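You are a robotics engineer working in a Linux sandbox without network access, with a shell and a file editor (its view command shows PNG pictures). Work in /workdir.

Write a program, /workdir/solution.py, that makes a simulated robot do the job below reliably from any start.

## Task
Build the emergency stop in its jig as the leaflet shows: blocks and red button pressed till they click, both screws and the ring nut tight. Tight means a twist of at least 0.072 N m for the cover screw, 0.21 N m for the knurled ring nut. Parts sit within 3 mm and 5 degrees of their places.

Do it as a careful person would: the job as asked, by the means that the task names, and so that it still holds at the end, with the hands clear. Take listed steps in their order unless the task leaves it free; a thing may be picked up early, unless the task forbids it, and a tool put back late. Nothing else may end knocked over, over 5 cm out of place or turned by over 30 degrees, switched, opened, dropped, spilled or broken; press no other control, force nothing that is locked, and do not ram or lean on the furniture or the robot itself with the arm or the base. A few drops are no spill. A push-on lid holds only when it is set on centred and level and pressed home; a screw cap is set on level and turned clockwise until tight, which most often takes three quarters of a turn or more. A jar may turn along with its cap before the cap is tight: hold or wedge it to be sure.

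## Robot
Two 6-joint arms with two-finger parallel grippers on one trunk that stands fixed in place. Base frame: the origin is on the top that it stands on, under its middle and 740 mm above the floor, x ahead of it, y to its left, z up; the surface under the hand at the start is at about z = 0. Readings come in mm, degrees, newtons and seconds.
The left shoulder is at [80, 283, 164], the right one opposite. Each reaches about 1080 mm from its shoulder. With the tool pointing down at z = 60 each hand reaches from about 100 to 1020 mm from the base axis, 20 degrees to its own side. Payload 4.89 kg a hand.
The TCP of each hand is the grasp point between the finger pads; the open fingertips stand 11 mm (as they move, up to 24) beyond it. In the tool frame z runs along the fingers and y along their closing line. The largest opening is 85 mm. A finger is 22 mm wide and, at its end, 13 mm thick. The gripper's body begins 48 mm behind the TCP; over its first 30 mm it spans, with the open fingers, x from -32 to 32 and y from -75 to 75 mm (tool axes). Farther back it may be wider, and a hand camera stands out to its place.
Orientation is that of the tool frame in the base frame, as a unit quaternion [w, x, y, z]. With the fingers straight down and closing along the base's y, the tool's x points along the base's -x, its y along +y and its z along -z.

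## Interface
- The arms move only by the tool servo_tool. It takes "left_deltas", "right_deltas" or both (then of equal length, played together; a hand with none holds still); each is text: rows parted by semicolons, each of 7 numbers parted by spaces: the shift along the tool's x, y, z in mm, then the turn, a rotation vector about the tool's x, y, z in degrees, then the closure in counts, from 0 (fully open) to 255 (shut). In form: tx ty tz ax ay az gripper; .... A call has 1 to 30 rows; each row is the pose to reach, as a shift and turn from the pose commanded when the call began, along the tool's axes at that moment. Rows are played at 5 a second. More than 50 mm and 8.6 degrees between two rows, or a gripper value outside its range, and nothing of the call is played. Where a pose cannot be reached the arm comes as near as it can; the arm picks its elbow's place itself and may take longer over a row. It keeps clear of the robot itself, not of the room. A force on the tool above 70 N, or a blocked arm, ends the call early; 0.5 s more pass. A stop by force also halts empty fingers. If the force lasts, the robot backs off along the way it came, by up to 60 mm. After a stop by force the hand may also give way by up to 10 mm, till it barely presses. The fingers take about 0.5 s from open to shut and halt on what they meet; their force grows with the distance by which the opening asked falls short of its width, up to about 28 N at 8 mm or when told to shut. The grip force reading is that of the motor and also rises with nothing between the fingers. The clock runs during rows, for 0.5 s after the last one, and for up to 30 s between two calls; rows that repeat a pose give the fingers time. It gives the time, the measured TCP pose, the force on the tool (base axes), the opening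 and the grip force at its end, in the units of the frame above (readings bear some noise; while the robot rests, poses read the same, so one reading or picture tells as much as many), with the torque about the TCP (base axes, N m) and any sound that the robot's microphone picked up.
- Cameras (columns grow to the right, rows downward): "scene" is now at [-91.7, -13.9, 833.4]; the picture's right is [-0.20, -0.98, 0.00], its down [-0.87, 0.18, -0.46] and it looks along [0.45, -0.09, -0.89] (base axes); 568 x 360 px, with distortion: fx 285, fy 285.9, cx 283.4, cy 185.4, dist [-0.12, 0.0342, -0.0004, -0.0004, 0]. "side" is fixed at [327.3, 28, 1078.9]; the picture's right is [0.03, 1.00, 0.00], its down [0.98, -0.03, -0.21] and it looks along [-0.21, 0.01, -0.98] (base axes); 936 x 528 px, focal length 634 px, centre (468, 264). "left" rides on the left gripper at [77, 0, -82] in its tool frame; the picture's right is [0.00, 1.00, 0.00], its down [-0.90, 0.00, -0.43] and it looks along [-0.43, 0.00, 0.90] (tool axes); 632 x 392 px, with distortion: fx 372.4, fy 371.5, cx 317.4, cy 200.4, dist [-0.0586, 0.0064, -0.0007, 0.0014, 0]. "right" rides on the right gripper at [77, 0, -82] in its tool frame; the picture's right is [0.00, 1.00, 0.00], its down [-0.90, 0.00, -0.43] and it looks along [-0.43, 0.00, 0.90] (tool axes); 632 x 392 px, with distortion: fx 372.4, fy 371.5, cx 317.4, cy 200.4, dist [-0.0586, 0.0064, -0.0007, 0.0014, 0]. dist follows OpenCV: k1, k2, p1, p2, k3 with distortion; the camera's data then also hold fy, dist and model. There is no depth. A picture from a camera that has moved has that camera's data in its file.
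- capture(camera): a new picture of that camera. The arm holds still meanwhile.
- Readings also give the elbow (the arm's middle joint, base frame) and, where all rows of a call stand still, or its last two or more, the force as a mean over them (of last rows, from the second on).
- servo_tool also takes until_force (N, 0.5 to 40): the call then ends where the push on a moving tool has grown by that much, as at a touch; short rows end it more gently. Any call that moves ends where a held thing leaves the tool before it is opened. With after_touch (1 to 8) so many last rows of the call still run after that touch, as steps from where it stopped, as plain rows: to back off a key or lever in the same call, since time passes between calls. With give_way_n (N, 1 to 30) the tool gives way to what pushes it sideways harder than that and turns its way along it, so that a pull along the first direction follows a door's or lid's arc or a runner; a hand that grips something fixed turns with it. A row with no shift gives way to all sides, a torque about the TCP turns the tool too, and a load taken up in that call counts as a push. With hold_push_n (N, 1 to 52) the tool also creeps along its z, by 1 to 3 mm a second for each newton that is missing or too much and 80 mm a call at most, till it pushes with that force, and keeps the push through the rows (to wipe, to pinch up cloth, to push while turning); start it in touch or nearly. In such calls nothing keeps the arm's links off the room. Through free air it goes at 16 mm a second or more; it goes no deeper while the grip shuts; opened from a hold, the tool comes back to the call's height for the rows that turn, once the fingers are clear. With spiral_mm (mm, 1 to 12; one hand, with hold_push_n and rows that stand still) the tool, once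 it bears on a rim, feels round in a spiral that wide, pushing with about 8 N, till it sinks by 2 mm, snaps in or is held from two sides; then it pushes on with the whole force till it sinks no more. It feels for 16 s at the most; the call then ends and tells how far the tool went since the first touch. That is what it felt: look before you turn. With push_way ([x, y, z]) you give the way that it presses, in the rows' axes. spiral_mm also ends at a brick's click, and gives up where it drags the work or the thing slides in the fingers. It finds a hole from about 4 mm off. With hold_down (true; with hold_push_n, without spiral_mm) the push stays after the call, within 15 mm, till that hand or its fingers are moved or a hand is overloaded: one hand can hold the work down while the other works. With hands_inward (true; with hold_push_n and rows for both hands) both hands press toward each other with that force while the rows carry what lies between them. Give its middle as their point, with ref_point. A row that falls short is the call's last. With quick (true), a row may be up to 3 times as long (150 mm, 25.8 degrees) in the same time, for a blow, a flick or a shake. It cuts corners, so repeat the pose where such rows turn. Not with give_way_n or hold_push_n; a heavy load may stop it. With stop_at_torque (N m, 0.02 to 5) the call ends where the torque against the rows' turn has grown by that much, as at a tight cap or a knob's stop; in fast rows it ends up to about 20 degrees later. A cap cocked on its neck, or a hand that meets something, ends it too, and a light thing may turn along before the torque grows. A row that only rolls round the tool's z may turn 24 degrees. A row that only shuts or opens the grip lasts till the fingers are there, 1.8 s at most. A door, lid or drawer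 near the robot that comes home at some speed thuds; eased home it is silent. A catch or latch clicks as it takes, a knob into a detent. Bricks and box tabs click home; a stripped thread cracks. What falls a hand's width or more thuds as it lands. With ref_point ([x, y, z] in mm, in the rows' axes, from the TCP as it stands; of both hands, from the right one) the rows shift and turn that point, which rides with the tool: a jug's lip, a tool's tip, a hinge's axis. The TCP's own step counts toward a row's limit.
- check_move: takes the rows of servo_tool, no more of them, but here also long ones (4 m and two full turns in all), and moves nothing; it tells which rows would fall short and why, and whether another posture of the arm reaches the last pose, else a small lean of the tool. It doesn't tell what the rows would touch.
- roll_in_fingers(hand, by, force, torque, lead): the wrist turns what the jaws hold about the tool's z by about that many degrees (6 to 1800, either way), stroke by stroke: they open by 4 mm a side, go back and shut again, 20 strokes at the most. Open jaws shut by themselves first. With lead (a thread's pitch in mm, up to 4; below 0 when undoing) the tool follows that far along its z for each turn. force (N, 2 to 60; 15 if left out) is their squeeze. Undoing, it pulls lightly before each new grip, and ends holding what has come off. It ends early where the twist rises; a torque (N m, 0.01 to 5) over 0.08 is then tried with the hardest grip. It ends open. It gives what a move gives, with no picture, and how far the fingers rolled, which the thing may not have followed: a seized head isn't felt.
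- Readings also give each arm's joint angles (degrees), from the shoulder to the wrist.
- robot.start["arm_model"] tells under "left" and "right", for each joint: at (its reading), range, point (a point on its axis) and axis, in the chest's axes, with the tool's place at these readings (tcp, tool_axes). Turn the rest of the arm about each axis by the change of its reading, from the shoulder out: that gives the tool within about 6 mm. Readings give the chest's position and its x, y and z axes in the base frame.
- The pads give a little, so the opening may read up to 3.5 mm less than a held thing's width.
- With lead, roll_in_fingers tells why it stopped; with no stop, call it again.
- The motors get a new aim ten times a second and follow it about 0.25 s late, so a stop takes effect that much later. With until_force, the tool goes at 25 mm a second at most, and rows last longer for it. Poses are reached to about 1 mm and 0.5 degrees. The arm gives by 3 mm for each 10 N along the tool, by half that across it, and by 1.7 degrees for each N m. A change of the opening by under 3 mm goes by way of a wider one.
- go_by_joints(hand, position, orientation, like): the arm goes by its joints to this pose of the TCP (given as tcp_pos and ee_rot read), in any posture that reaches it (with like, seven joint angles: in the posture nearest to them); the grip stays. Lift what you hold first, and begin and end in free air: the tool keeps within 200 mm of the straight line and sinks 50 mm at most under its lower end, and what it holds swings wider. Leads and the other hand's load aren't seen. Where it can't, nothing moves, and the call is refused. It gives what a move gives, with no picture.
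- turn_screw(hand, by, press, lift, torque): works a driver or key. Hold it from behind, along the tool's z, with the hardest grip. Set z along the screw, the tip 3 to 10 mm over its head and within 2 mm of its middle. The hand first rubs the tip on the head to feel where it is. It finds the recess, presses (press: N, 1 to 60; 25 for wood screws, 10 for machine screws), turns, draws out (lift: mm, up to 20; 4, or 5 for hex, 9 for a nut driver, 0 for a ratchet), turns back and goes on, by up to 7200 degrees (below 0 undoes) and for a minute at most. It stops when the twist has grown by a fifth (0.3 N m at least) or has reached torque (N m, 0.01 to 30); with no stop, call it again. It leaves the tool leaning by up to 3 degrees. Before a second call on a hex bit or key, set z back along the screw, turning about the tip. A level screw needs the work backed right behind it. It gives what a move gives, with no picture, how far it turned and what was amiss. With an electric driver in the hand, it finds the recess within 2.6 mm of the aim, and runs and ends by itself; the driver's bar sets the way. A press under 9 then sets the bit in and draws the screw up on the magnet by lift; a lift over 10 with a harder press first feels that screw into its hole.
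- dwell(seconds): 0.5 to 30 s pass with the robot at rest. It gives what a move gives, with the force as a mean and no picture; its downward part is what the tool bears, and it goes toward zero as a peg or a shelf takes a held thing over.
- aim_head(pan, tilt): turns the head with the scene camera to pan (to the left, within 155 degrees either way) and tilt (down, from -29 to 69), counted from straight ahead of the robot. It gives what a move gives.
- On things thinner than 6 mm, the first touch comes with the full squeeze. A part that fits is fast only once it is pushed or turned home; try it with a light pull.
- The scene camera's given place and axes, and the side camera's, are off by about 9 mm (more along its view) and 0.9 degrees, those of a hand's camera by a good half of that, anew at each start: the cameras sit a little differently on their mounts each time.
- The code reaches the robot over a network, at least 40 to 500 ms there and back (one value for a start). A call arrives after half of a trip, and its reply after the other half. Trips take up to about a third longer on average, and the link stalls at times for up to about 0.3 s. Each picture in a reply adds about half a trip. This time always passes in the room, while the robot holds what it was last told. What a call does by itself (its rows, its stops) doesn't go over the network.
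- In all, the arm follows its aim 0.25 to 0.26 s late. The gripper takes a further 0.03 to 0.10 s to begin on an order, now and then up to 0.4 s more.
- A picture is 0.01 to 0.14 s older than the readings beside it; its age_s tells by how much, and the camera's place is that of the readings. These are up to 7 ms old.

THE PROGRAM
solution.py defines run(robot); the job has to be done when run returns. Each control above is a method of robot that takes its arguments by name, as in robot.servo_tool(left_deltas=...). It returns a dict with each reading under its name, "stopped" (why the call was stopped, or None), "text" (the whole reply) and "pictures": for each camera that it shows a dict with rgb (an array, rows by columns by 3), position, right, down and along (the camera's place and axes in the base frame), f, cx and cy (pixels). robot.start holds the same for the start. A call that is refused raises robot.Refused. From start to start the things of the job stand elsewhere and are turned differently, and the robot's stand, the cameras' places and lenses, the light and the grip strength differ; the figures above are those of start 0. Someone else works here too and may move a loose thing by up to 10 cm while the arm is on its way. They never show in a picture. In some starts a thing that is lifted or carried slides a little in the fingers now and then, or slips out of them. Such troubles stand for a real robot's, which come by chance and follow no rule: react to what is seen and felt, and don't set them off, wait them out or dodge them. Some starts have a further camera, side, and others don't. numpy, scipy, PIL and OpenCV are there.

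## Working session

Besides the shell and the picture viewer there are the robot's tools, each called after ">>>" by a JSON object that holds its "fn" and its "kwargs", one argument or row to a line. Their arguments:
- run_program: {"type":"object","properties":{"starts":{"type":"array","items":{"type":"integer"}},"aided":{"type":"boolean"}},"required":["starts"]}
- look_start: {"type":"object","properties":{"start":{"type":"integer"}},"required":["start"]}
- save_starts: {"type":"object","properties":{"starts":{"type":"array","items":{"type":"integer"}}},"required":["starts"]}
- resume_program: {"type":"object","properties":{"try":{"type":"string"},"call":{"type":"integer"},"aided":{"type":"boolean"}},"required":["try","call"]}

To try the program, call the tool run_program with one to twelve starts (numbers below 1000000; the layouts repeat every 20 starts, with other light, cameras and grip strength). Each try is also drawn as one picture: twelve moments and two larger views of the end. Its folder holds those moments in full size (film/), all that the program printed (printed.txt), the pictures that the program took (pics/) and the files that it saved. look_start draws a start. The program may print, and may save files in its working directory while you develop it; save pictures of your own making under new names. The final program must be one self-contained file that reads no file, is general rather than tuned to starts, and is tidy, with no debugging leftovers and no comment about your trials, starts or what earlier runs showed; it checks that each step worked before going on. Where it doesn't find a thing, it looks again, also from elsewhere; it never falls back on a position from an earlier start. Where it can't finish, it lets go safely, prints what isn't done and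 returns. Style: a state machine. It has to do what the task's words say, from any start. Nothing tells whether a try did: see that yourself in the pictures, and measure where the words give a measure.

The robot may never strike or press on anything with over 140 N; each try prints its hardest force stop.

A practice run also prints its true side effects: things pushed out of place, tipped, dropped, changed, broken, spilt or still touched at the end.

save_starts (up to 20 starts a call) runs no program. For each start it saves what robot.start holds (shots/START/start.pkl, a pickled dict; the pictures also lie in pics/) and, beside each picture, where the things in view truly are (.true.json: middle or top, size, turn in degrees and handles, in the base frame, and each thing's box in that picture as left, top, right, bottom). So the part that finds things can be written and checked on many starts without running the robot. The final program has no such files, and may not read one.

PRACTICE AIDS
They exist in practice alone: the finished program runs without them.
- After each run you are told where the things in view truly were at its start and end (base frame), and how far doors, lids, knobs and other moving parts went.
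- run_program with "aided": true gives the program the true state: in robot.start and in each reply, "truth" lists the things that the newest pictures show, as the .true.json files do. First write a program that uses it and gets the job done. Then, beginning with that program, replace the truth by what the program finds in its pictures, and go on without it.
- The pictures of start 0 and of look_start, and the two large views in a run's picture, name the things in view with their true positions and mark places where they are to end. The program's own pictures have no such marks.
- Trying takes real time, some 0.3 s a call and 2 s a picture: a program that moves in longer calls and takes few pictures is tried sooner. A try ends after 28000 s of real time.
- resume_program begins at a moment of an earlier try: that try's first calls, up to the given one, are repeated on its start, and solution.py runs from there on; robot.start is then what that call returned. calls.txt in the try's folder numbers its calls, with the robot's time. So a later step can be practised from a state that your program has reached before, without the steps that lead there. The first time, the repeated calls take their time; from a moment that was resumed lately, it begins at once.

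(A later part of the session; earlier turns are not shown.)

```bash
cd /workdir; wc -l src/*.py; cat src/a_head.py src/b_shapes.py
```

```text
   136 src/a_head.py
   263 src/b_shapes.py
    82 src/c_kin.py
   516 src/d_vision.py
   336 src/e_motion.py
   233 src/f_grips.py
   150 src/g_scout.py
   268 src/h_hands.py
   132 src/i_driver.py
   247 src/j_job.py
  2363 total
"""Builds an emergency stop in its jig with a two-armed robot.

The job is a state machine (class Job) that follows the leaflet: two contact
blocks, the terminal block, the cover, two screws, the legend ring, the ring
nut and the red button.  Lengths are in mm, angles in degrees, forces in N.
"""
import itertools
import math
from collections import Counter
from dataclasses import dataclass, replace
from enum import Enum
from functools import cached_property

import cv2
import numpy as np
from scipy.ndimage import gaussian_filter1d, median_filter
from scipy.sparse.csgraph import dijkstra
from scipy.spatial.transform import Rotation


class Failed(Exception):
    """A step did not work."""


class Blocked(Failed):
    """The arm has no clear way to a pose."""


class Dropped(Failed):
    """The thing in the hand has left it."""


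class OutOfTime(Exception):
    """The job has taken far longer than it should."""


class Missing(Failed):
    """A part that was set into its place is not there."""

    def __init__(self, part):
        super().__init__(f"the {part.name} is not in its seat")
        self.part = part


# ---------------------------------------------------------------- geometry

UP = np.array([0.0, 0.0, 1.0])
DOWNWARD = np.diag([-1.0, 1.0, -1.0])


def vec(*values):
    return np.array(values, float)


def norm(v):
    return np.linalg.norm(v, axis=-1)


def unit(v):
    return v / np.maximum(norm(v)[..., None], 1e-9)


def wrap(angle, period=360.0):
    return (angle + period / 2) % period - period / 2


def bearing(v):
    return math.degrees(math.atan2(v[1], v[0]))


def toward(angle):
    return vec(math.cos(math.radians(angle)), math.sin(math.radians(angle)), 0)


def turn(rotvec):
    return Rotation.from_rotvec(np.array(rotvec, float), degrees=True).as_matrix()


def rotvec_of(matrix):
    return Rotation.from_matrix(matrix).as_rotvec(degrees=True)


def swing(a, b):
    """Rotation vector of the shortest turn from direction a to direction b."""
    axis = np.cross(a, b)
    return unit(axis) * math.degrees(math.atan2(norm(axis), np.dot(a, b)))


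@dataclass(eq=False)
class Pose:
    """A rigid placement: origin p and axes R (columns)."""
    p: np.ndarray
    R: np.ndarray

    def __matmul__(self, other):
        return Pose(self.p + self.R @ other.p, self.R @ other.R)

    def inv(self):
        return Pose(-self.R.T @ self.p, self.R.T)

    def apply(self, points):
        return np.asarray(points, float) @ self.R.T + self.p

    def shifted(self, shift):
        return Pose(self.p + shift, self.R)

    def raised(self, height):
        return self.shifted(height * UP)

    def at_height(self, z):
        return self.raised(z - self.p[2])

    def turned(self, rotvec, about=None):
        """This pose after a turn round a point (its origin if left out), in base axes."""
        about, R = self.p if about is None else about, turn(rotvec)
        return Pose(about + R @ (self.p - about), R @ self.R)

    def angle_to(self, other):
        return float(norm(rotvec_of(self.R.T @ other.R)))

    @property
    def yaw(self):
        return bearing(self.R[:, 0])

    @property
    def tilt(self):
        return math.degrees(math.acos(np.clip(self.R[2, 2], -1, 1)))


def upright(x=0.0, y=0.0, z=0.0, yaw=0.0):
    return Pose(vec(x, y, z), turn([0, 0, yaw]))


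def pointing_down(p, yaw=0.0, lean=0.0):
    """A tool pose; lean > 0 swings the fingertips away from the camera."""
    return Pose(np.array(p, float), turn([0, 0, yaw]) @ turn([0, -lean, 0]) @ DOWNWARD)


# ------------------------------------------------------------------ shapes

def beads(a, b, radius, count):
    """Spheres along a link; a and b may hold one point for each pose."""
    share = np.linspace(0, 1, count)[:, None]
    a, b = np.asarray(a, float)[..., None, :], np.asarray(b, float)[..., None, :]
    return a + (b - a) * share, np.full(count, float(radius))


def join(chains):
    return (np.concatenate([c[0] for c in chains], axis=-2),
            np.concatenate([c[1] for c in chains]))


def gap(a, b):
    """Least distance between two sets of spheres, for each pose."""
    squares = ((a[0] ** 2).sum(-1)[..., :, None] + (b[0] ** 2).sum(-1)[..., None, :]
               - 2 * a[0] @ np.swapaxes(b[0], -1, -2))
    return (np.sqrt(np.maximum(squares, 0)) - a[1][:, None] - b[1]).min(axis=(-1, -2))


@dataclass
class Solid:
    """A box (half sizes hx, hy) or, without hy, a cylinder (radius hx) or a cone
    (radius top at its upper end).  With z0 = z1 it is only an outline on a face."""
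    z0: float
    z1: float
    hx: float
    hy: float = None
    x: float = 0.0
    y: float = 0.0
    top: float = None
    colour: str = None
    drawn: bool = True
    smooth: bool = False    # it runs into its neighbours without an edge

    @property
    def flat(self):
        return self.z1 == self.z0

    @cached_property
    def middle(self):
        return vec(self.x, self.y, (self.z0 + self.z1) / 2)

    @property
    def radii(self):
        return self.hx, self.hx if self.top is None else self.top

    @cached_property
    def half(self):
        wide = max(self.radii)
        return vec(wide, wide if self.hy is None else self.hy, (self.z1 - self.z0) / 2)

    @cached_property
    def corners(self):
        if self.hy is not None:
            return self.middle + self.half * np.array(list(itertools.product((-1, 1), repeat=3)))
        ring = np.array([toward(a) for a in range(0, 360, 20)])
        return np.vstack([vec(self.x, self.y, z) + r * ring for z, r in zip((self.z0, self.z1), self.radii)])

    def edges(self, eye):
        """Points on the edges and outlines as seen from eye, and the edges' directions."""
        lines, points, along = [], [np.zeros((0, 3))], [np.zeros((0, 3))]
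        levels = [self.z1] if self.flat else [self.z0, self.z1]
        if self.hy is not None:
            signs = np.array([(1, 1), (-1, 1), (-1, -1), (1, -1)])
            ring = [[vec(self.x + sx * self.hx, self.y + sy * self.hy, z) for sx, sy in signs] for z in levels]
            lines += [(level[i - 1], level[i]) for level in ring for i in range(4)]
            lines += [] if self.flat else list(zip(*ring))
        else:
            for z, r in () if self.smooth else zip(levels, self.radii):
                out = np.array([toward(a) for a in np.arange(0, 360, 360 / int(np.clip(2 * r, 12, 32)))])
                points.append(vec(self.x, self.y, z) + r * out)
                along.append(np.cross(UP, out))
            if not self.flat:
                (r0, r1), sight = self.radii, eye - self.middle
                ratio = (r0 + (r1 - r0) * (eye[2] - self.z0) / (self.z1 - self.z0)) / max(norm(sight[:2]), 1e-6)
                for side in (1, -1) if abs(ratio) < 0.95 else ():
                    out = toward(bearing(sight) + side * math.degrees(math.acos(ratio)))
                    lines.append((vec(self.x, self.y, self.z0) + r0 * out, vec(self.x, self.y, self.z1) + r1 * out))
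        for a, b in lines:
            length = norm(b - a)
            count, trim = int(np.clip(length / 3, 2, 14)), np.clip(2.0 / length, 0.06, 0.3)
            points.append(a + (b - a) * np.linspace(trim, 1 - trim, count)[:, None])
            along.append(np.tile((b - a) / length, (count, 1)))
        return np.vstack(points), np.vstack(along)

    def hides(self, points, eye):
        """Whether the solid stands between each point and the eye."""
        start, way, half = points - self.middle, eye - points, self.half - 0.5
        way = np.where(np.abs(way) < 1e-6, 1e-6, way)
        enter, leave = (-np.sign(way) * half - start) / way, (np.sign(way) * half - start) / way
        if self.hy is None:
            a, b = (way[:, :2] ** 2).sum(1), (way[:, :2] * start[:, :2]).sum(1)
            root = np.sqrt(np.maximum(b * b - a * ((start[:, :2] ** 2).sum(1) - (min(self.radii) - 0.5) ** 2), 0))
            enter[:, :2], leave[:, :2] = ((-b - root) / a)[:, None], ((-b + root) / a)[:, None]
        return np.maximum(enter.max(1), 0) < leave.min(1)

    def gap(self, centres, radii):
        """Least distance to spheres given in the solid's own frame, for each pose."""
        q = np.abs(centres - self.middle)
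        if self.hy is None:
            d = np.stack([norm(q[..., :2]) - self.half[0], q[..., 2] - self.half[2]], axis=-1)
        else:
            d = q - self.half
        return (norm(np.maximum(d, 0)) + np.minimum(d.max(-1), 0) - radii).min(-1)

    def section(self, z):
        """Its outline at this height."""
        low, high = self.corners[self.corners[:, 2] == self.z0], self.corners[self.corners[:, 2] == self.z1]
        return low + (high - low) * (z - self.z0) / (self.z1 - self.z0)

    def cloud(self):
        spans = [np.linspace(-h, h, math.ceil(h / 1.5) + 1) for h in self.half]
        if self.hy is not None:
            return self.middle + np.array(list(itertools.product(*spans)))
        rims = np.vstack([self.section(z) for z in self.middle[2] + spans[2]])
        return np.vstack([rims * (share, share, 1) for share in np.linspace(0.3, 1, math.ceil(self.hx / 4))[::-1]])

    def spheres(self):
        radius = max(self.half.min(), 7.0)
        spans = [np.linspace(-1, 1, math.ceil(h / radius * 1.3)) * (h - radius) if h > radius else [0.0]
                 for h in self.half]
        centres = self.middle + np.array(list(itertools.product(*spans)))
        return centres, np.full(len(centres), radius * 1.15)


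@dataclass(eq=False)
class Shape:
    """Solids in a frame whose z is up when the thing stands as it is built in."""
    colour: str
    solids: list
    period: float = 180.0       # it looks the same after this turn about z; 0 if round
    two_faced: bool = False     # its outline is the same upside down

    @property
    def bodies(self):
        return [s for s in self.solids if not s.flat]

    @cached_property
    def corners(self):
        return np.vstack([s.corners for s in self.bodies])

    @cached_property
    def middle(self):
        return (self.corners.min(0) + self.corners.max(0)) / 2

    @cached_property
    def spheres(self):
        return join([s.spheres() for s in self.bodies])

    @cached_property
    def cloud(self):
        """Points that fill it."""
        return np.vstack([s.cloud() for s in self.bodies])

    def turned_over(self, pose):
        return pose.turned(180 * pose.R[:, 0], pose.apply(self.middle))

    def edges(self, eye):
        """The edge points that the shape itself does not hide, and their directions."""
        points, along = map(np.vstack, zip(*[s.edges(eye) for s in self.solids if s.drawn]))
        seen = ~np.any([s.hides(points, eye) for s in self.bodies], axis=0)
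        return points[seen], along[seen]

    def carrying(self, other, seat):
        """This shape with another one standing on it, turned by a multiple of 90 degrees."""
        across, added = abs(seat.R[0, 0]) < 0.5, []
        for s in other.solids:
            x, y, z = seat.apply([s.x, s.y, 0])
            s = replace(s, x=x, y=y, z0=s.z0 + z, z1=s.z1 + z)
            added.append(replace(s, hx=s.hy, hy=s.hx) if across and s.hy is not None else s)
        return Shape(self.colour, self.solids + added, self.period)


def mark(z, hx, hy=None, x=0.0, y=0.0, colour=None):
    return Solid(z, z, hx, hy, x, y, colour=colour)


def lathed(*profile, colour=None):
    """Cones that join the (height, radius) points of a smooth outline."""
    return [Solid(z0, z1, r0, top=r1, colour=colour, smooth=True) for (z0, r0), (z1, r1) in zip(profile, profile[1:])]


BOTH = (1, -1)
JIG = Shape("wood", [Solid(0, 18, 80, 50, colour="wood", drawn=False), mark(18, 80, 50, colour="wood"),
                     Solid(18, 30, 57.5, 29.5, colour="grey", drawn=False)]
            + [mark(18, 3.8, x=69 * sx, y=38 * sy) for sx in BOTH for sy in BOTH])
CASE = Shape("grey", [mark(30, 56, 29, colour="grey"), mark(16, 6.4, 19.4, x=31)]
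             + [part for s in BOTH for part in (
                 Solid(18, 30, 8, 29, x=48 * s, drawn=False), Solid(18, 30, 40, 3.5, y=25.5 * s, drawn=False),
                 Solid(30, 34, 40, 1.2, y=23.2 * s, drawn=False), mark(30, 2.7, x=49 * s),
                 mark(16, 7.4, 16.4, x=9 * s))], 360)
TRAY = Shape("wood", [Solid(0, 30, 75, 65, colour="wood")])
CONTACT = Shape("red", [Solid(0, 40, 16, 7, colour="red"), Solid(40, 42, 3, 3)]
                + [mark(40, 2.7, x=10 * s, colour="steel") for s in BOTH])
TERMINAL = Shape("green", [Solid(0, 40, 19, 6, colour="green")]
                 + [mark(40, 2.7, x=x, colour="steel") for x in (-13.5, -4.5, 4.5, 13.5)])
COVER = Shape("grey", [Solid(0, 34, 56, 29, colour="grey"), Solid(34, 50, 10.6, colour="grey"), mark(50, 6.35)]
              + [mark(34, 2.8, x=49 * s) for s in BOTH])
SCREW = Shape("steel", [Solid(0, 1.2, 1.2, drawn=False), Solid(1.2, 40, 2.4, colour="steel"),
                        Solid(40, 44, 4.4, colour="steel")], 0)
RING = Shape("yellow", [Solid(0, 4, 27, colour="yellow"), mark(4, 11.5)], 0, two_faced=True)
NUT = Shape("black", [Solid(0, 11, 16, colour="black"), mark(11, 11.4)], 0, two_faced=True)
BUTTON = Shape("red", [Solid(0, 13, 6), Solid(13, 24, 10, colour="red"), Solid(24, 32, 20, colour="red"),
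                       Solid(32, 36, 20, top=13, colour="red", drawn=False)], 0)
DRIVER = Shape("blue", [Solid(0, 4, 0.8, top=2.8), Solid(99, 104, 10, top=12.8, colour="blue")]
               + lathed((4, 2.9), (99, 2.9)) + lathed((104, 12.8), (124, 12.4), colour="blue")
               + lathed((124, 12.5), (142, 15.5), (190, 16.3)) + lathed((190, 16.3), (203, 12), colour="blue")
               + [mark(14, 2.9), mark(124, 12.6), mark(190, 16.3)], 0)
LEAFLET = Shape("white", [Solid(0, 297, 2, 210, colour="white")], 360)


@dataclass(eq=False)
class Thing:
    """Something on the bench; pose is None while its place is not known."""
    name: str
    shape: Shape
    pose: Pose = None
    ground: float = 0.0     # the height of what it stands on
    doubt: float = 0.0      # how far off its pose may be
    trail: np.ndarray = None    # where to look for it first
    home: Pose = None       # where it was first picked up
    fitted: bool = False
    rough: bool = False     # its pose is no more than a guess

    @property
    def loose(self):
        return not self.fitted and self.shape not in (JIG, CASE, TRAY, LEAFLET)

    @property
    def lying(self):
        return self.pose.tilt > 20

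    @property
    def top(self):
        return self.pose.apply(self.shape.corners)[:, 2].max()

    @property
    def middle(self):
        return self.pose.apply(self.shape.middle)

    @property
    def at_home(self):
        near = norm(self.middle - self.home.apply(self.shape.middle)) < 25
        return near and self.pose.R[:, 2] @ self.home.R[:, 2] > 0.96

    def lose(self, trail):
        self.pose, self.trail, self.fitted = None, trail * (1 - UP), False

    def touches(self, other, within):
        centres, radii = self.shape.spheres
        return other.gap((self.pose.apply(centres), radii)) < within

    def hides(self, points, eye):
        back = self.pose.inv()
        return np.any([s.hides(back.apply(points), back.apply(eye)) for s in self.shape.bodies], axis=0)

    def gap(self, spheres):
        centres = self.pose.inv().apply(spheres[0])
        return np.min([s.gap(centres, spheres[1]) for s in self.shape.bodies], axis=0)
```

```bash
cd /workdir; cat src/d_vision.py
```

```text
# ------------------------------------------------------------------ vision

def camera_pose(picture):
    u, _, vt = np.linalg.svd(np.c_[picture["right"], picture["down"], picture["along"]])
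    return Pose(np.array(picture["position"], float), u @ vt)


def finger_solids(opening):
    tip, pad = fingertip(opening), opening / 2
    return [solid for s in BOTH for solid in (Solid(tip - 40, tip, 11, 6.5, y=s * (pad + 6.5)),
                                              Solid(tip - 62, tip - 22, 14, 9, y=s * (pad + 13)),
                                              Solid(tip - 68, tip - 38, 18, 17, y=s * (pad + 17)))]


class View:
    """A picture from a hand's camera; sight tells for each pixel how far the robot itself lets it see."""

    def __init__(self, picture, arm, robot_spheres):
        self.rgb, self.arm, self.tool = picture["rgb"].astype(np.float32), arm, arm.pose
        self.size = vec(*self.rgb.shape[1::-1])
        self.focal = vec(picture["f"], picture.get("fy", picture["f"]))
        self.centre = vec(picture["cx"], picture["cy"])
        self.dist = np.array(picture.get("dist", np.zeros(5)), float)
        fingers = self.paint(self.tool.apply(s.corners) for s in finger_solids(arm.width))
        self.sight = np.full(fingers.shape, np.inf, np.float32)
        spheres = zip(self.pose.inv().apply(robot_spheres[0]), robot_spheres[1])
        for centre, radius in sorted(spheres, key=lambda s: -s[0][2]):
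            if centre[2] > 1.5 * radius and norm(centre[:2]) < 1.3 * centre[2] + radius:
                u, v = self.pixels(centre[None])[0]
                cv2.circle(self.sight, (int(u), int(v)), int(self.focal[0] * (radius + 14) / centre[2]),
                           centre[2] - 0.3 * radius, -1)
        self.sight[cv2.dilate(fingers, np.ones((5, 5), np.uint8)) > 0] = 0
        self.blind = np.isfinite(self.sight).astype(np.uint8)

    @property
    def pose(self):
        return self.tool @ self.arm.mount

    @cached_property
    def colours(self):
        """Masks of the colours, judged against the green of the bench."""
        rgb = cv2.GaussianBlur(self.rgb, (0, 0), 0.8) + 4
        greenish = 3 * rgb[..., 1] > 1.1 * rgb.sum(2)
        bench = np.median(rgb[greenish], axis=0) if greenish.mean() > 0.01 else vec(80, 100, 86)
        r, g, b = np.log(rgb / bench).transpose(2, 0, 1)
        light, r, b = (r + g + b) / 3, r - g, b - g
        red = (r > 0.42) & (r + 0.6 * b > 0.5)
        neutral = (np.hypot(r - 0.2, b - 0.14) < 0.13) & (r + b > 0.17) & (self.blind == 0)
        return {"bench": np.hypot(r, b) < 0.1, "red": red, "green": (r + b < -0.16) & (r < 0),
                "yellow": (b < -0.42) & (np.abs(r - 0.33) < 0.18) & (light > -0.5),
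                "wood": (r > 0.22) & (r - b > 0.36) & ~red, "blue": (b - 0.5 * r > 0.28) & (self.blind == 0),
                "grey": neutral, "white": neutral & (light > -0.3) & (r - b > 0.08),
                "steel": (r - b < 0.36) & (r + b > 0.17) & (b < 0.25) & ~red & (self.blind == 0),
                "black": (neutral & (light < 0.2)) | ((light < -1) & (r > 0.1) & ~red & (self.blind == 0))}

    def pixels(self, points):
        """Where points given in the camera's frame show."""
        k1, k2, p1, p2, k3 = self.dist
        x, y = (points[:, :2] / np.maximum(points[:, 2:], 5)).T
        r = np.minimum(x * x + y * y, 2.0)
        gain = 1 + r * (k1 + r * (k2 + r * k3))
        return np.c_[x * gain + 2 * p1 * x * y + p2 * (r + 2 * x * x),
                     y * gain + 2 * p2 * x * y + p1 * (r + 2 * y * y)] * self.focal + self.centre

    def project(self, points):
        return self.pixels(self.pose.inv().apply(points))

    def hit(self, pixel, z):
        """The point at height z that shows at this pixel, or None."""
        lens = np.array([[self.focal[0], 0, self.centre[0]], [0, self.focal[1], self.centre[1]], UP])
        pose = self.pose
        ray = pose.R @ np.append(cv2.undistortPoints(np.reshape(pixel, (1, 1, 2)), lens, self.dist), 1)
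        return pose.p + ray * (z - pose.p[2]) / ray[2] if ray[2] < -0.3 else None

    def paint(self, clouds):
        """A mask of the convex outlines of these sets of points."""
        mask = np.zeros(self.rgb.shape[:2], np.uint8)
        for cloud in clouds:
            fill_outline(mask, self.project(cloud))
        return mask

    def relief(self, things):
        """For each pixel: the height at which its ray meets one of these upright things."""
        heights = np.zeros(self.rgb.shape[:2], np.float32)
        sections = [t.pose.apply(s.section(z)) for t in things for s in t.shape.bodies
                    for z in np.linspace(s.z0, s.z1, math.ceil((s.z1 - s.z0) / 4) + 1)]
        for section in sorted(sections, key=lambda points: points[0, 2]):
            if self.pose.inv().apply(section)[:, 2].min() > 10:
                fill_outline(heights, self.project(section), section[0, 2])
        return heights

    def shows(self, points):
        """Whether points given in the camera's frame are in sight."""
        pixels = self.pixels(points)
        u, v = np.clip(pixels, 0, self.size - 1).astype(int).T
        return ((pixels > 6) & (pixels < self.size - 7)).all(1) & (points[:, 2] < self.sight[v, u])

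    def nearest_edges(self, pixels, normals, reach):
        """For each pixel: how far along its normal the likeliest edge lies, and how strong it is."""
        steps, profiles = np.arange(-reach - 2.5, reach + 2.6, 0.5), 0
        for side in (-1, 0, 1):
            spots = pixels[:, None] + steps[:, None] * normals[:, None] + side * (normals[:, ::-1] * (1, -1))[:, None]
            profiles += cv2.remap(self.rgb, spots.astype(np.float32), None, cv2.INTER_CUBIC,
                                  borderMode=cv2.BORDER_REPLICATE) / 3
        slope = 2 * norm(gaussian_filter1d(profiles, 1.2, axis=1, order=1)) * 110 / max(self.rgb[::8, ::8].mean(), 40)
        before, here, after = slope[:, :-2], slope[:, 1:-1], slope[:, 2:]
        steps = steps[1:-1]
        peaks = here * ((here > before) & (here >= after) & (np.abs(steps) <= reach))
        best = np.arange(len(pixels)), (np.sqrt(peaks) * np.exp(-0.5 * (steps / reach) ** 2)).argmax(1)
        between = 0.5 * (before - after)[best] / np.minimum((before - 2 * here + after)[best], -1e-6)
        return steps[best[1]] + 0.5 * np.clip(between, -1, 1), peaks[best]


def fill_outline(mask, pixels, value=1):
    corners = np.round(np.clip(pixels, -3000, 3000) * 16).astype(np.int32)
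    cv2.fillConvexPoly(mask, cv2.convexHull(corners), value, shift=4)


@dataclass
class Sighting:
    """A shape in a view; place(x) gives the poses of camera and shape for the unknowns x."""
    view: View
    shape: Shape
    place: callable
    covers: list = ()       # things that may stand before it

    def in_camera(self, x):
        eye, pose = self.place(x)
        return eye.inv() @ pose

    def matches(self, x, reach):
        """The shape's edge points in sight, with the pixels, normals and weights of the edges found for them."""
        view, (eye, pose), seen = self.view, self.place(x), self.in_camera(x)
        points, along = self.shape.edges(seen.inv().p)
        pixels = view.pixels(seen.apply(points))
        normals = unit(view.pixels(seen.apply(points + 0.2 * along)) - pixels)[:, ::-1] * (-1, 1)
        keep = view.shows(seen.apply(points))
        for thing in self.covers:
            keep &= ~thing.hides(pose.apply(points), eye.p)
        if not keep.any():
            return points[keep], pixels[keep], normals[keep], np.zeros(0)
        offsets, strengths = view.nearest_edges(pixels[keep], normals[keep], reach)
        weights = np.clip((strengths - 3) / 12, 0, 1)
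        return points[keep], pixels[keep] + offsets[:, None] * normals[keep], normals[keep], weights


def misses(sightings, found, x):
    """How far each edge point lies from the edge found for it, in pixels."""
    return [((s.view.pixels(s.in_camera(x).apply(points)) - pixels) * normals).sum(1)
            for s, (points, pixels, normals, _) in zip(sightings, found)]


def adjust(sightings, found, x, spread, reach):
    """One robust Gauss-Newton step for unknowns that are zero, give or take spread."""
    first, *moved = [np.concatenate(misses(sightings, found, x + e)) for e in (0, *0.01 * np.eye(len(x)))]
    slopes, prior = (np.array(moved) - first).T / 0.01, 0.25 / np.square(spread)
    weights, step = np.concatenate([f[3] for f in found]), 0 * x
    for scale in np.geomspace(reach, max(0.3, reach / 5), 6):
        weighted = slopes.T * weights / (1 + ((first + slopes @ step) / scale) ** 2)
        step = -np.linalg.solve(weighted @ slopes + np.diag(prior), weighted @ first + prior * x)
    return x + step


def fit_edges(sightings, spread, reaches=(5, 3, 2, 1.5), x=None):
    """The unknowns that lay the shapes' edges on those in the pictures, and for each
    sighting the share of its edge points that then agree."""
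    x = np.zeros(len(spread)) if x is None else x
    for reach in reaches:
        found = [s.matches(x, reach) for s in sightings]
        x = adjust(sightings, found, x, spread, reach)
    return x, [float((np.minimum(3 * f[3], 1) * (np.abs(m) < 0.8)).sum() / (len(m) + 2))
               for m, f in zip(misses(sightings, found, x), found)]


def slid(pose, x):
    """The pose moved over the bench by x[0], x[1] and turned about the vertical by x[2]."""
    return pose.turned(x[2] * UP).shifted(vec(x[0], x[1], 0))


def nudged(pose, x):
    """The pose shifted by x[:3] and turned by x[3:6] in its own axes."""
    return pose @ Pose(x[:3], turn(x[3:6]))


def best_fit(sighting, spread, starts, reaches=(3, 2, 1.5)):
    """Fits from one start after another, till the edges agree well; gives the best unknowns and agreement."""
    best = None, -1.0
    for start in starts:
        x, (agreement,) = fit_edges([sighting], spread, reaches, np.array(start, float))
        if agreement > best[1] + 0.03:
            best = x, agreement
        if agreement > 0.7:
            break
    return best


def refine(view, shape, pose, covers=()):
    """The pose on the bench that fits the picture's edges best, and how well they agree."""
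    eye = view.pose
    starts = [0 * UP] + [norm(eye.p - pose.p) / 60 * toward(pose.yaw + a) for a in (0, 180, 90, 270)]
    x, agreement = best_fit(Sighting(view, shape, lambda x: (eye, slid(pose, x)), covers), (4, 4, 8), starts)
    return slid(pose, x), agreement


def fit_held(view, shape, pose, search):
    """The pose in the tool frame of a thing between the pads, and its agreement.
    With search, it may have slid or swung by several mm."""
    pivot, down = vec(0, 0, 15), -view.tool.R[2] * (1, 0, 1)
    step = math.degrees(2.5 / norm(pose.apply(shape.corners) - pivot).max())    # moves its far end by 2.5 mm

    def held(x):
        return pose.turned(step * x[3:6], pivot).shifted(x[:3] + 2.5 * x[6] * down)

    sighting = Sighting(view, shape, lambda x: (view.arm.mount, held(x)))
    x, agreement = best_fit(sighting, (0.5, 0.3, 0.5, 0.3, 0.3, 0.15, 0.1), [np.zeros(7)])
    if search and agreement < 0.7:
        starts = sorted(itertools.product(range(-3, 4), range(-1, 4)), key=lambda s: abs(s[0]) + abs(s[1]))
        other = best_fit(sighting, (0.5, 0.3, 0.5, 0.5, 2, 0.15, 2), [(0, 0, 0, 0, a, 0, b) for a, b in starts])
        if other[0][6] < 3.6 and other[1] - 0.015 * (abs(other[0][4]) + abs(other[0][6])) > agreement + 0.05:
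            x, agreement = other
    return held(x), agreement


def fit_height(view, shape, seat, covers):
    """How far a part stands above its seat, and how well the edges then agree."""
    sighting = Sighting(view, shape, lambda x: (view.pose, seat.shifted(x)), covers)
    x, agreement = best_fit(sighting, (0.3, 0.3, 4), [z * UP for z in (0, 2.5, 5, 8)])
    return x[2], agreement


def calibrate(arm, views, rough, jig, case):
    """Fits the camera's place on the hand to views of the jig (rough: its pose as each view has it).
    Gives that place, the poses of jig and case, and how well each view agrees."""
    found = []
    for view, pose in zip(views, rough):
        alone = Sighting(view, JIG, lambda x, view=view, pose=pose: (view.pose, nudged(pose, x)))
        found.append(alone.matches(fit_edges([alone], (6, 6, 10, 1, 1, 2), (12, 8, 5, 3, 2))[0], 1.5))

    def sightings(shape, place):
        return [Sighting(v, shape, lambda x, v=v: (v.tool @ nudged(arm.mount, x), place(x))) for v in views]

    def jig_at(x):
        return slid(jig, x[6:9])

    def case_at(x):
        return slid(case, x[6:9] + x[9:12])

    x, spread = np.zeros(12), (5, 5, 8, 1, 1, 1, 10, 10, 3, 0.7, 0.7, 0.7)
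    for reach in (30, 10, 3):
        x = adjust(sightings(JIG, jig_at), found, x, spread, reach)
    x, agreements = fit_edges(sightings(JIG, jig_at) + sightings(CASE, case_at), spread, (3, 2, 1.5, 1.5), x)
    return nudged(arm.mount, x), jig_at(x), case_at(x), np.reshape(agreements, (2, -1))


# ----------------------------------------------------------------- finding

STANDING, ON_SIDE, ON_END, UPSIDE_DOWN = (0, 0, 0), (90, 0, 0), (0, 90, 0), (180, 0, 0)
RESTS = {JIG: [STANDING], TRAY: [STANDING], LEAFLET: [(0, 26, 0)], DRIVER: [(0, 87.5, 0)],
         CONTACT: [STANDING, ON_SIDE, ON_END], TERMINAL: [STANDING, ON_SIDE, ON_END, UPSIDE_DOWN],
         COVER: [STANDING, ON_END, ON_SIDE], RING: [STANDING], NUT: [STANDING, ON_END],
         SCREW: [(0, 87, 0)], BUTTON: [(0, 60, 0), UPSIDE_DOWN]}
ATTITUDES = Rotation.random(160, 0).as_matrix()
NEUTRALS = ("grey", "steel", "black", "white")
IN_TRAY = {SCREW: -25.0, RING: 12.0, NUT: 0.0, BUTTON: -10.0}     # a part's foot above the tray's top, in its holder


@dataclass
class Find:
    pose: Pose
    overlap: float
    ground: float
    likely: float           # a bonus for the way of resting
    agreement: float = 0.0
    heads: list = ()        # for each screw head of the shape that should show: whether it does

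    @property
    def fit(self):
        return self.overlap + 0.4 * self.agreement + 0.3 * (np.mean(self.heads or 0.5) - 0.5)

    @property
    def score(self):
        return self.fit + self.likely

    def credible(self, shape):
        return self.fit + max(self.likely, -0.05) > 0.85 and self.agreement > (0.3 if shape in (DRIVER, SCREW) else 0.55)


def resting(shape, axes):
    """The pose with these axes in which the shape rests on the bench, with its middle over the origin."""
    x, y, _ = axes @ shape.middle
    return Pose(-vec(x, y, (shape.corners @ axes[2]).min()), axes)


def climb(shape, pose, score, free=False):
    """The best pose near this one, by steps that get smaller, and its score.
    Unless it is free, the shape only slides and turns on the bench."""
    best, size = score(pose), np.ptp(shape.corners, axis=0).max()
    step, level = np.clip(0.06 * size, 3, 40), np.eye(3)[:2]
    shifts = np.eye(3) if free else level
    spins = [*level] * free + [UP] * bool(shape.period > 0 or pose.tilt > 5)
    for share in 0.5 ** np.arange(4):
        for _ in range(12):
            tries = [pose.shifted(s * share * step * axis) for s in BOTH for axis in shifts]
            tries += [pose.turned(s * share * 8 * axis, pose.apply(shape.middle)) for s in BOTH for axis in spins]
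            scores = [score(q) for q in tries]
            if max(scores) <= best:
                break
            best, pose = max(scores), tries[int(np.argmax(scores))]
    return pose, best


class Finder:
    """Looks in one view for a shape, by laying its outline on the patches of its colour."""

    def __init__(self, view, shape, others):
        self.view, self.shape, self.others = view, shape, others
        self.solids = [s for s in shape.bodies if s.colour == shape.colour]
        self.to_camera = view.pose.inv()
        self.unseen = 0.03 if shape is LEAFLET else 0.25    # how much a hidden part of the outline counts against it
        alike = [t.pose.apply(s.corners) for t in others for s in t.shape.solids
                 if t.shape is LEAFLET or s.colour == shape.colour or (shape.colour in NEUTRALS and s.colour != "wood")]
        taken = view.paint(corners for corners in alike if self.to_camera.apply(corners)[:, 2].min() > 10)
        self.relief = view.relief([t for t in others if not t.loose and t.shape is not LEAFLET])
        for thing in others:
            if shape is NUT and thing.fitted and thing.shape in (COVER, RING):      # it stands out on their tops
                taken[np.abs(self.relief - thing.pose.p[2] - thing.shape.solids[0].z1) < 0.1] = 0
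        taken = cv2.dilate(taken, np.ones((7, 7), np.uint8))
        own = (view.colours[shape.colour] & (taken == 0)).astype(np.uint8)
        own = cv2.morphologyEx(own, cv2.MORPH_CLOSE, np.ones((3, 3), np.uint8))
        self.patches = cv2.findContours(own, cv2.RETR_EXTERNAL, cv2.CHAIN_APPROX_SIMPLE)[0]
        self.own = cv2.drawContours(own, self.patches, -1, 1, -1)
        self.ground = view.colours["bench"] | view.colours["wood"]
        against = np.where((view.blind | taken) > 0, self.unseen, np.where(self.ground, 1.0, 0.45))
        self.against = (against * (1 - self.own)).astype(np.float32)

    def outlines(self, pose, ground):
        return [self.view.pixels(self.to_camera.apply(np.maximum(pose.apply(s.corners), (-1e4, -1e4, ground))))
                for s in self.solids]

    def height(self, pose, ground):
        """What is higher than this on a ray hides the shape."""
        return max(pose.apply(self.shape.middle)[2], ground) + 6

    def overlap(self, pose, ground):
        shared, joined = self.areas(pose, ground)
        return shared / joined

    def areas(self, pose, ground):
        """The shared and the joined area of the outline and the pixels of its colour in and near it."""
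        outlines = self.outlines(pose, ground)
        low, high = np.vstack(outlines).min(0), np.vstack(outlines).max(0)
        band = int(np.clip(0.25 * min(np.ptp(o, axis=0).max() for o in outlines), 3, 60))
        (u0, v0), (u1, v1) = np.clip([low - band, high + band + 1], 0, self.view.size).astype(int)
        if u1 - u0 < 4 or v1 - v0 < 4:
            return 0.0, 1.0
        inside = np.zeros((v1 - v0, u1 - u0), np.uint8)
        for outline in outlines:
            fill_outline(inside, outline - (u0, v0))
        own, seen = self.own[v0:v1, u0:u1], cv2.countNonZero(inside)
        near = cv2.dilate(inside, np.ones((2 * band + 1, 2 * band + 1), np.uint8))
        whole = seen if (low > 0).all() and (high < self.view.size).all() else max(seen, area_of(outlines))
        against, hidden = self.against[v0:v1, u0:u1], self.relief[v0:v1, u0:u1] > self.height(pose, ground)
        against = cv2.mean(np.where(hidden, 0.2 * against, against), inside)[0] * seen + self.unseen * (whole - seen)
        return cv2.countNonZero(own & inside), cv2.countNonZero(own & near) + against + 1

    def rests(self, pixel):
        """The ways that the shape may rest where this pixel shows: (pose, height of the ground, bonus)."""
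        shape, ground, rests = self.shape, 0.0, []
        for base in self.others:
            if base.shape in (TRAY, JIG) and shape not in (TRAY, JIG, LEAFLET):
                top = base.shape.solids[0]
                spot = self.view.hit(pixel, top.z1 + 10)
                if spot is not None and (np.abs(base.pose.inv().apply(spot)[:2]) < top.half[:2] + 3).all():
                    ground = top.z1
                    if base.shape is TRAY and shape in IN_TRAY:
                        rests.append((upright(z=ground + IN_TRAY[shape], yaw=base.pose.yaw), ground, 0.1))
        behind = float(self.relief[int(pixel[1]), int(pixel[0])])
        for z, tilt in itertools.product([ground] + [behind] * (behind > max(ground, 20) + 5), RESTS[shape]):
            rests.append((resting(shape, turn(tilt)).raised(z), z, -0.05 * (tilt != RESTS[shape][0] or z > ground)))
        return rests

    def finds_at(self, pixel, area):
        finds = []
        for rest, ground, likely in self.rests(pixel):
            period = 360 if rest.tilt > 5 else self.shape.period
            starts = []
            for solid in self.solids if self.shape is DRIVER else [max(self.solids, key=lambda s: s.half.prod())]:
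                spot = self.view.hit(pixel, max(rest.apply(solid.middle)[2], ground + 2))
                if spot is None or norm(spot[:2]) > 700 or spot[0] < ROOM[0][0]:
                    continue
                pose = rest.shifted((spot - rest.apply(solid.middle)) * (1 - UP))
                if self.unseen / 2 < area / max(area_of(self.outlines(pose, ground)), 1) < 5:
                    starts += [pose.turned(yaw * UP, spot) for yaw in np.arange(0, max(period, 1), 20)]
            if self.shape is LEAFLET:   # it faces the robot's work
                starts = [q for q in starts if abs(wrap(q.yaw - bearing(q.p - self.others[0].pose.p))) < 60]
            starts.sort(key=lambda q: -self.overlap(q, ground))
            chosen = starts[:1] + [q for q in starts[1:] if q.angle_to(starts[0]) > 50][:1]
            finds += [Find(*climb(self.shape, q, lambda q: self.overlap(q, ground)), ground, likely) for q in chosen]
        return finds

    def on_bench(self, patch):
        """Whether the bench or a fixed thing on it shows round the patch."""
        rim = cv2.drawContours(np.zeros_like(self.own), [patch], -1, 1, 21) > self.own
        return (self.ground | (self.relief > 0))[rim].mean() > 0.15

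    def covers(self, pose):
        return [t for t in self.others if norm(t.middle - pose.p) < 220]

    def heads(self, pose):
        """For each screw head on the shape that is near and faces the camera: whether another colour shows there."""
        points = [s.middle for s in self.shape.solids if s.flat and s.colour == "steel"]
        seen = self.to_camera @ pose
        points = seen.apply(np.reshape(points, (-1, 3)))
        points = points[self.view.shows(points) & (norm(points) < 290) & (unit(points) @ seen.R[:, 2] < -0.4)]
        u, v = np.round(self.view.pixels(points)).astype(int).T
        return list(~self.view.colours[self.shape.colour][v, u])

    def refined(self, find):
        pose, agreement = refine(self.view, self.shape, find.pose, self.covers(find.pose))
        overlap = self.overlap(pose, find.ground)
        if overlap >= find.overlap - 0.08:
            find = replace(find, pose=pose, overlap=max(overlap, find.overlap))
        return replace(find, agreement=agreement, heads=self.heads(find.pose))

    def finds(self, near=None, within=150.0):
        """The likely poses of the shape in the view (near a point, if one is given), best first."""
        finds = []
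        patches = (p for p in sorted(self.patches, key=cv2.contourArea, reverse=True)
                   if cv2.contourArea(p) >= 8 and self.on_bench(p))
        for moments in map(cv2.moments, itertools.islice(patches, 12)):
            pixel = vec(moments["m10"], moments["m01"]) / moments["m00"]
            spot = self.view.hit(pixel, 25)
            if spot is not None and (near is None or norm((spot - near)[:2]) < within):
                finds += self.finds_at(pixel, moments["m00"])
        finds = sorted((f for f in finds if f.overlap > 0.35), key=lambda f: -f.overlap - f.likely)[:6]
        return sorted(map(self.refined, finds), key=lambda f: -f.score)

    def again(self, thing):
        """The find at the place where the thing is thought to be."""
        return self.refined(Find(thing.pose, self.overlap(thing.pose, thing.ground), thing.ground, 0.05))


def joint_overlap(finders, pose, ground=0.0):
    shared, joined = np.sum([finder.areas(pose, ground) for finder in finders], axis=0)
    return shared / joined


def seen_by_all(finders, find, free=False):
    """The find as it fits the views of all these finders together; if free, at any tilt and height."""
    middle = find.pose.apply(finders[0].shape.middle)

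    def place(x):
        return find.pose.turned(x[3:], middle).shifted(x[:3]) if free else slid(find.pose, x)

    sightings = [Sighting(f.view, f.shape, lambda x, f=f: (f.view.pose, place(x)), f.covers(find.pose))
                 for f in finders]
    x, agreements = fit_edges(sightings, (2, 2, 2, 3, 3, 3) if free else (4, 4, 8))
    return replace(find, pose=place(x), overlap=joint_overlap(finders, place(x), find.ground),
                   heads=[head for f in finders for head in f.heads(place(x))],
                   agreement=np.average(agreements, weights=np.add(agreements, 0.3)))


def leaning_finds(finders, rough):
    """The finds of a thing that leans on another one, from the (finder, find) pairs that take it to lie flat."""
    shape, others, finds = finders[0].shape, finders[0].others, []

    def overlap(pose):
        return joint_overlap(finders, pose)

    def lifted(finder, find):
        sight = finder.view.pose.p - find.pose.apply(shape.middle)
        return max((find.pose.shifted(rise * sight / sight[2]) for rise in range(-40, 71, 5)), key=overlap)

    starts = sorted(itertools.starmap(lifted, rough), key=overlap, reverse=True)[:4]
    turned = [Pose(q.apply(shape.middle) - axes @ shape.middle, axes) for q in starts[:1] for axes in ATTITUDES]
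    for start in starts + sorted(turned, key=overlap, reverse=True)[:4]:
        pose, shared = climb(shape, start, overlap, free=True)
        flips = [180 * axis for axis in pose.R.T[:2]] if shape.period and shared > 0.6 else []
        for flip in [0 * UP] + flips:
            find = seen_by_all(finders, Find(pose.turned(flip, pose.apply(shape.middle)), shared, 0.0, -0.12), True)
            thing = Thing("", shape, find.pose)
            lowest = find.pose.apply(shape.corners)[:, 2].min()
            if lowest > -3 and (lowest < 3 or any(thing.touches(other, 3) for other in others)):
                finds.append(replace(find, ground=max(lowest, 0.0)))
    return finds


def lettered(view, ring):
    """Whether the lettering shows on the face of the legend ring (at this pose) that the camera sees."""
    z = 4.0 * (ring.inv().apply(view.pose.p)[2] > 2)
    points = view.pose.inv().apply(ring.apply([r * toward(a) + z * UP for r in (16, 18, 20, 22) for a in range(360)]))
    u, v = np.round(view.pixels(points)).astype(int).T
    light = view.rgb[..., :2].sum(2)[np.clip(v, 0, view.size[1] - 1).astype(int), np.clip(u, 0, view.size[0] - 1).astype(int)]
    light = light.reshape(4, 360)
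    dark = light < 0.75 * median_filter(light, (1, 61), mode="wrap")
    return dark.ravel()[view.shows(points)].mean()


def area_of(outlines):
    return sum(cv2.contourArea(cv2.convexHull(o.astype(np.float32))) for o in outlines)


def find_leaflet(views, jig):
    """The pose of the standing leaflet, of which each view may show only a part, or None."""
    finders, fits = [Finder(view, LEAFLET, [jig]) for view in views], []

    def printed(pose):
        return sum((v.paint([pose.apply(LEAFLET.corners)]) & v.colours["yellow"]).sum() for v in views) > 40

    for rough in [find.pose for finder in finders for find in finder.finds()[:2] if printed(find.pose)]:
        sightings = [Sighting(v, LEAFLET, lambda x, v=v: (v.pose, slid(rough, x))) for v in views]
        x, agreements = fit_edges(sightings, (20, 20, 8), (30, 20, 12, 8, 5, 3, 2))
        fits.append((joint_overlap(finders, slid(rough, x)) + 0.5 * max(agreements), slid(rough, x)))
    return max(fits, key=lambda fit: fit[0])[1] if fits else None
```

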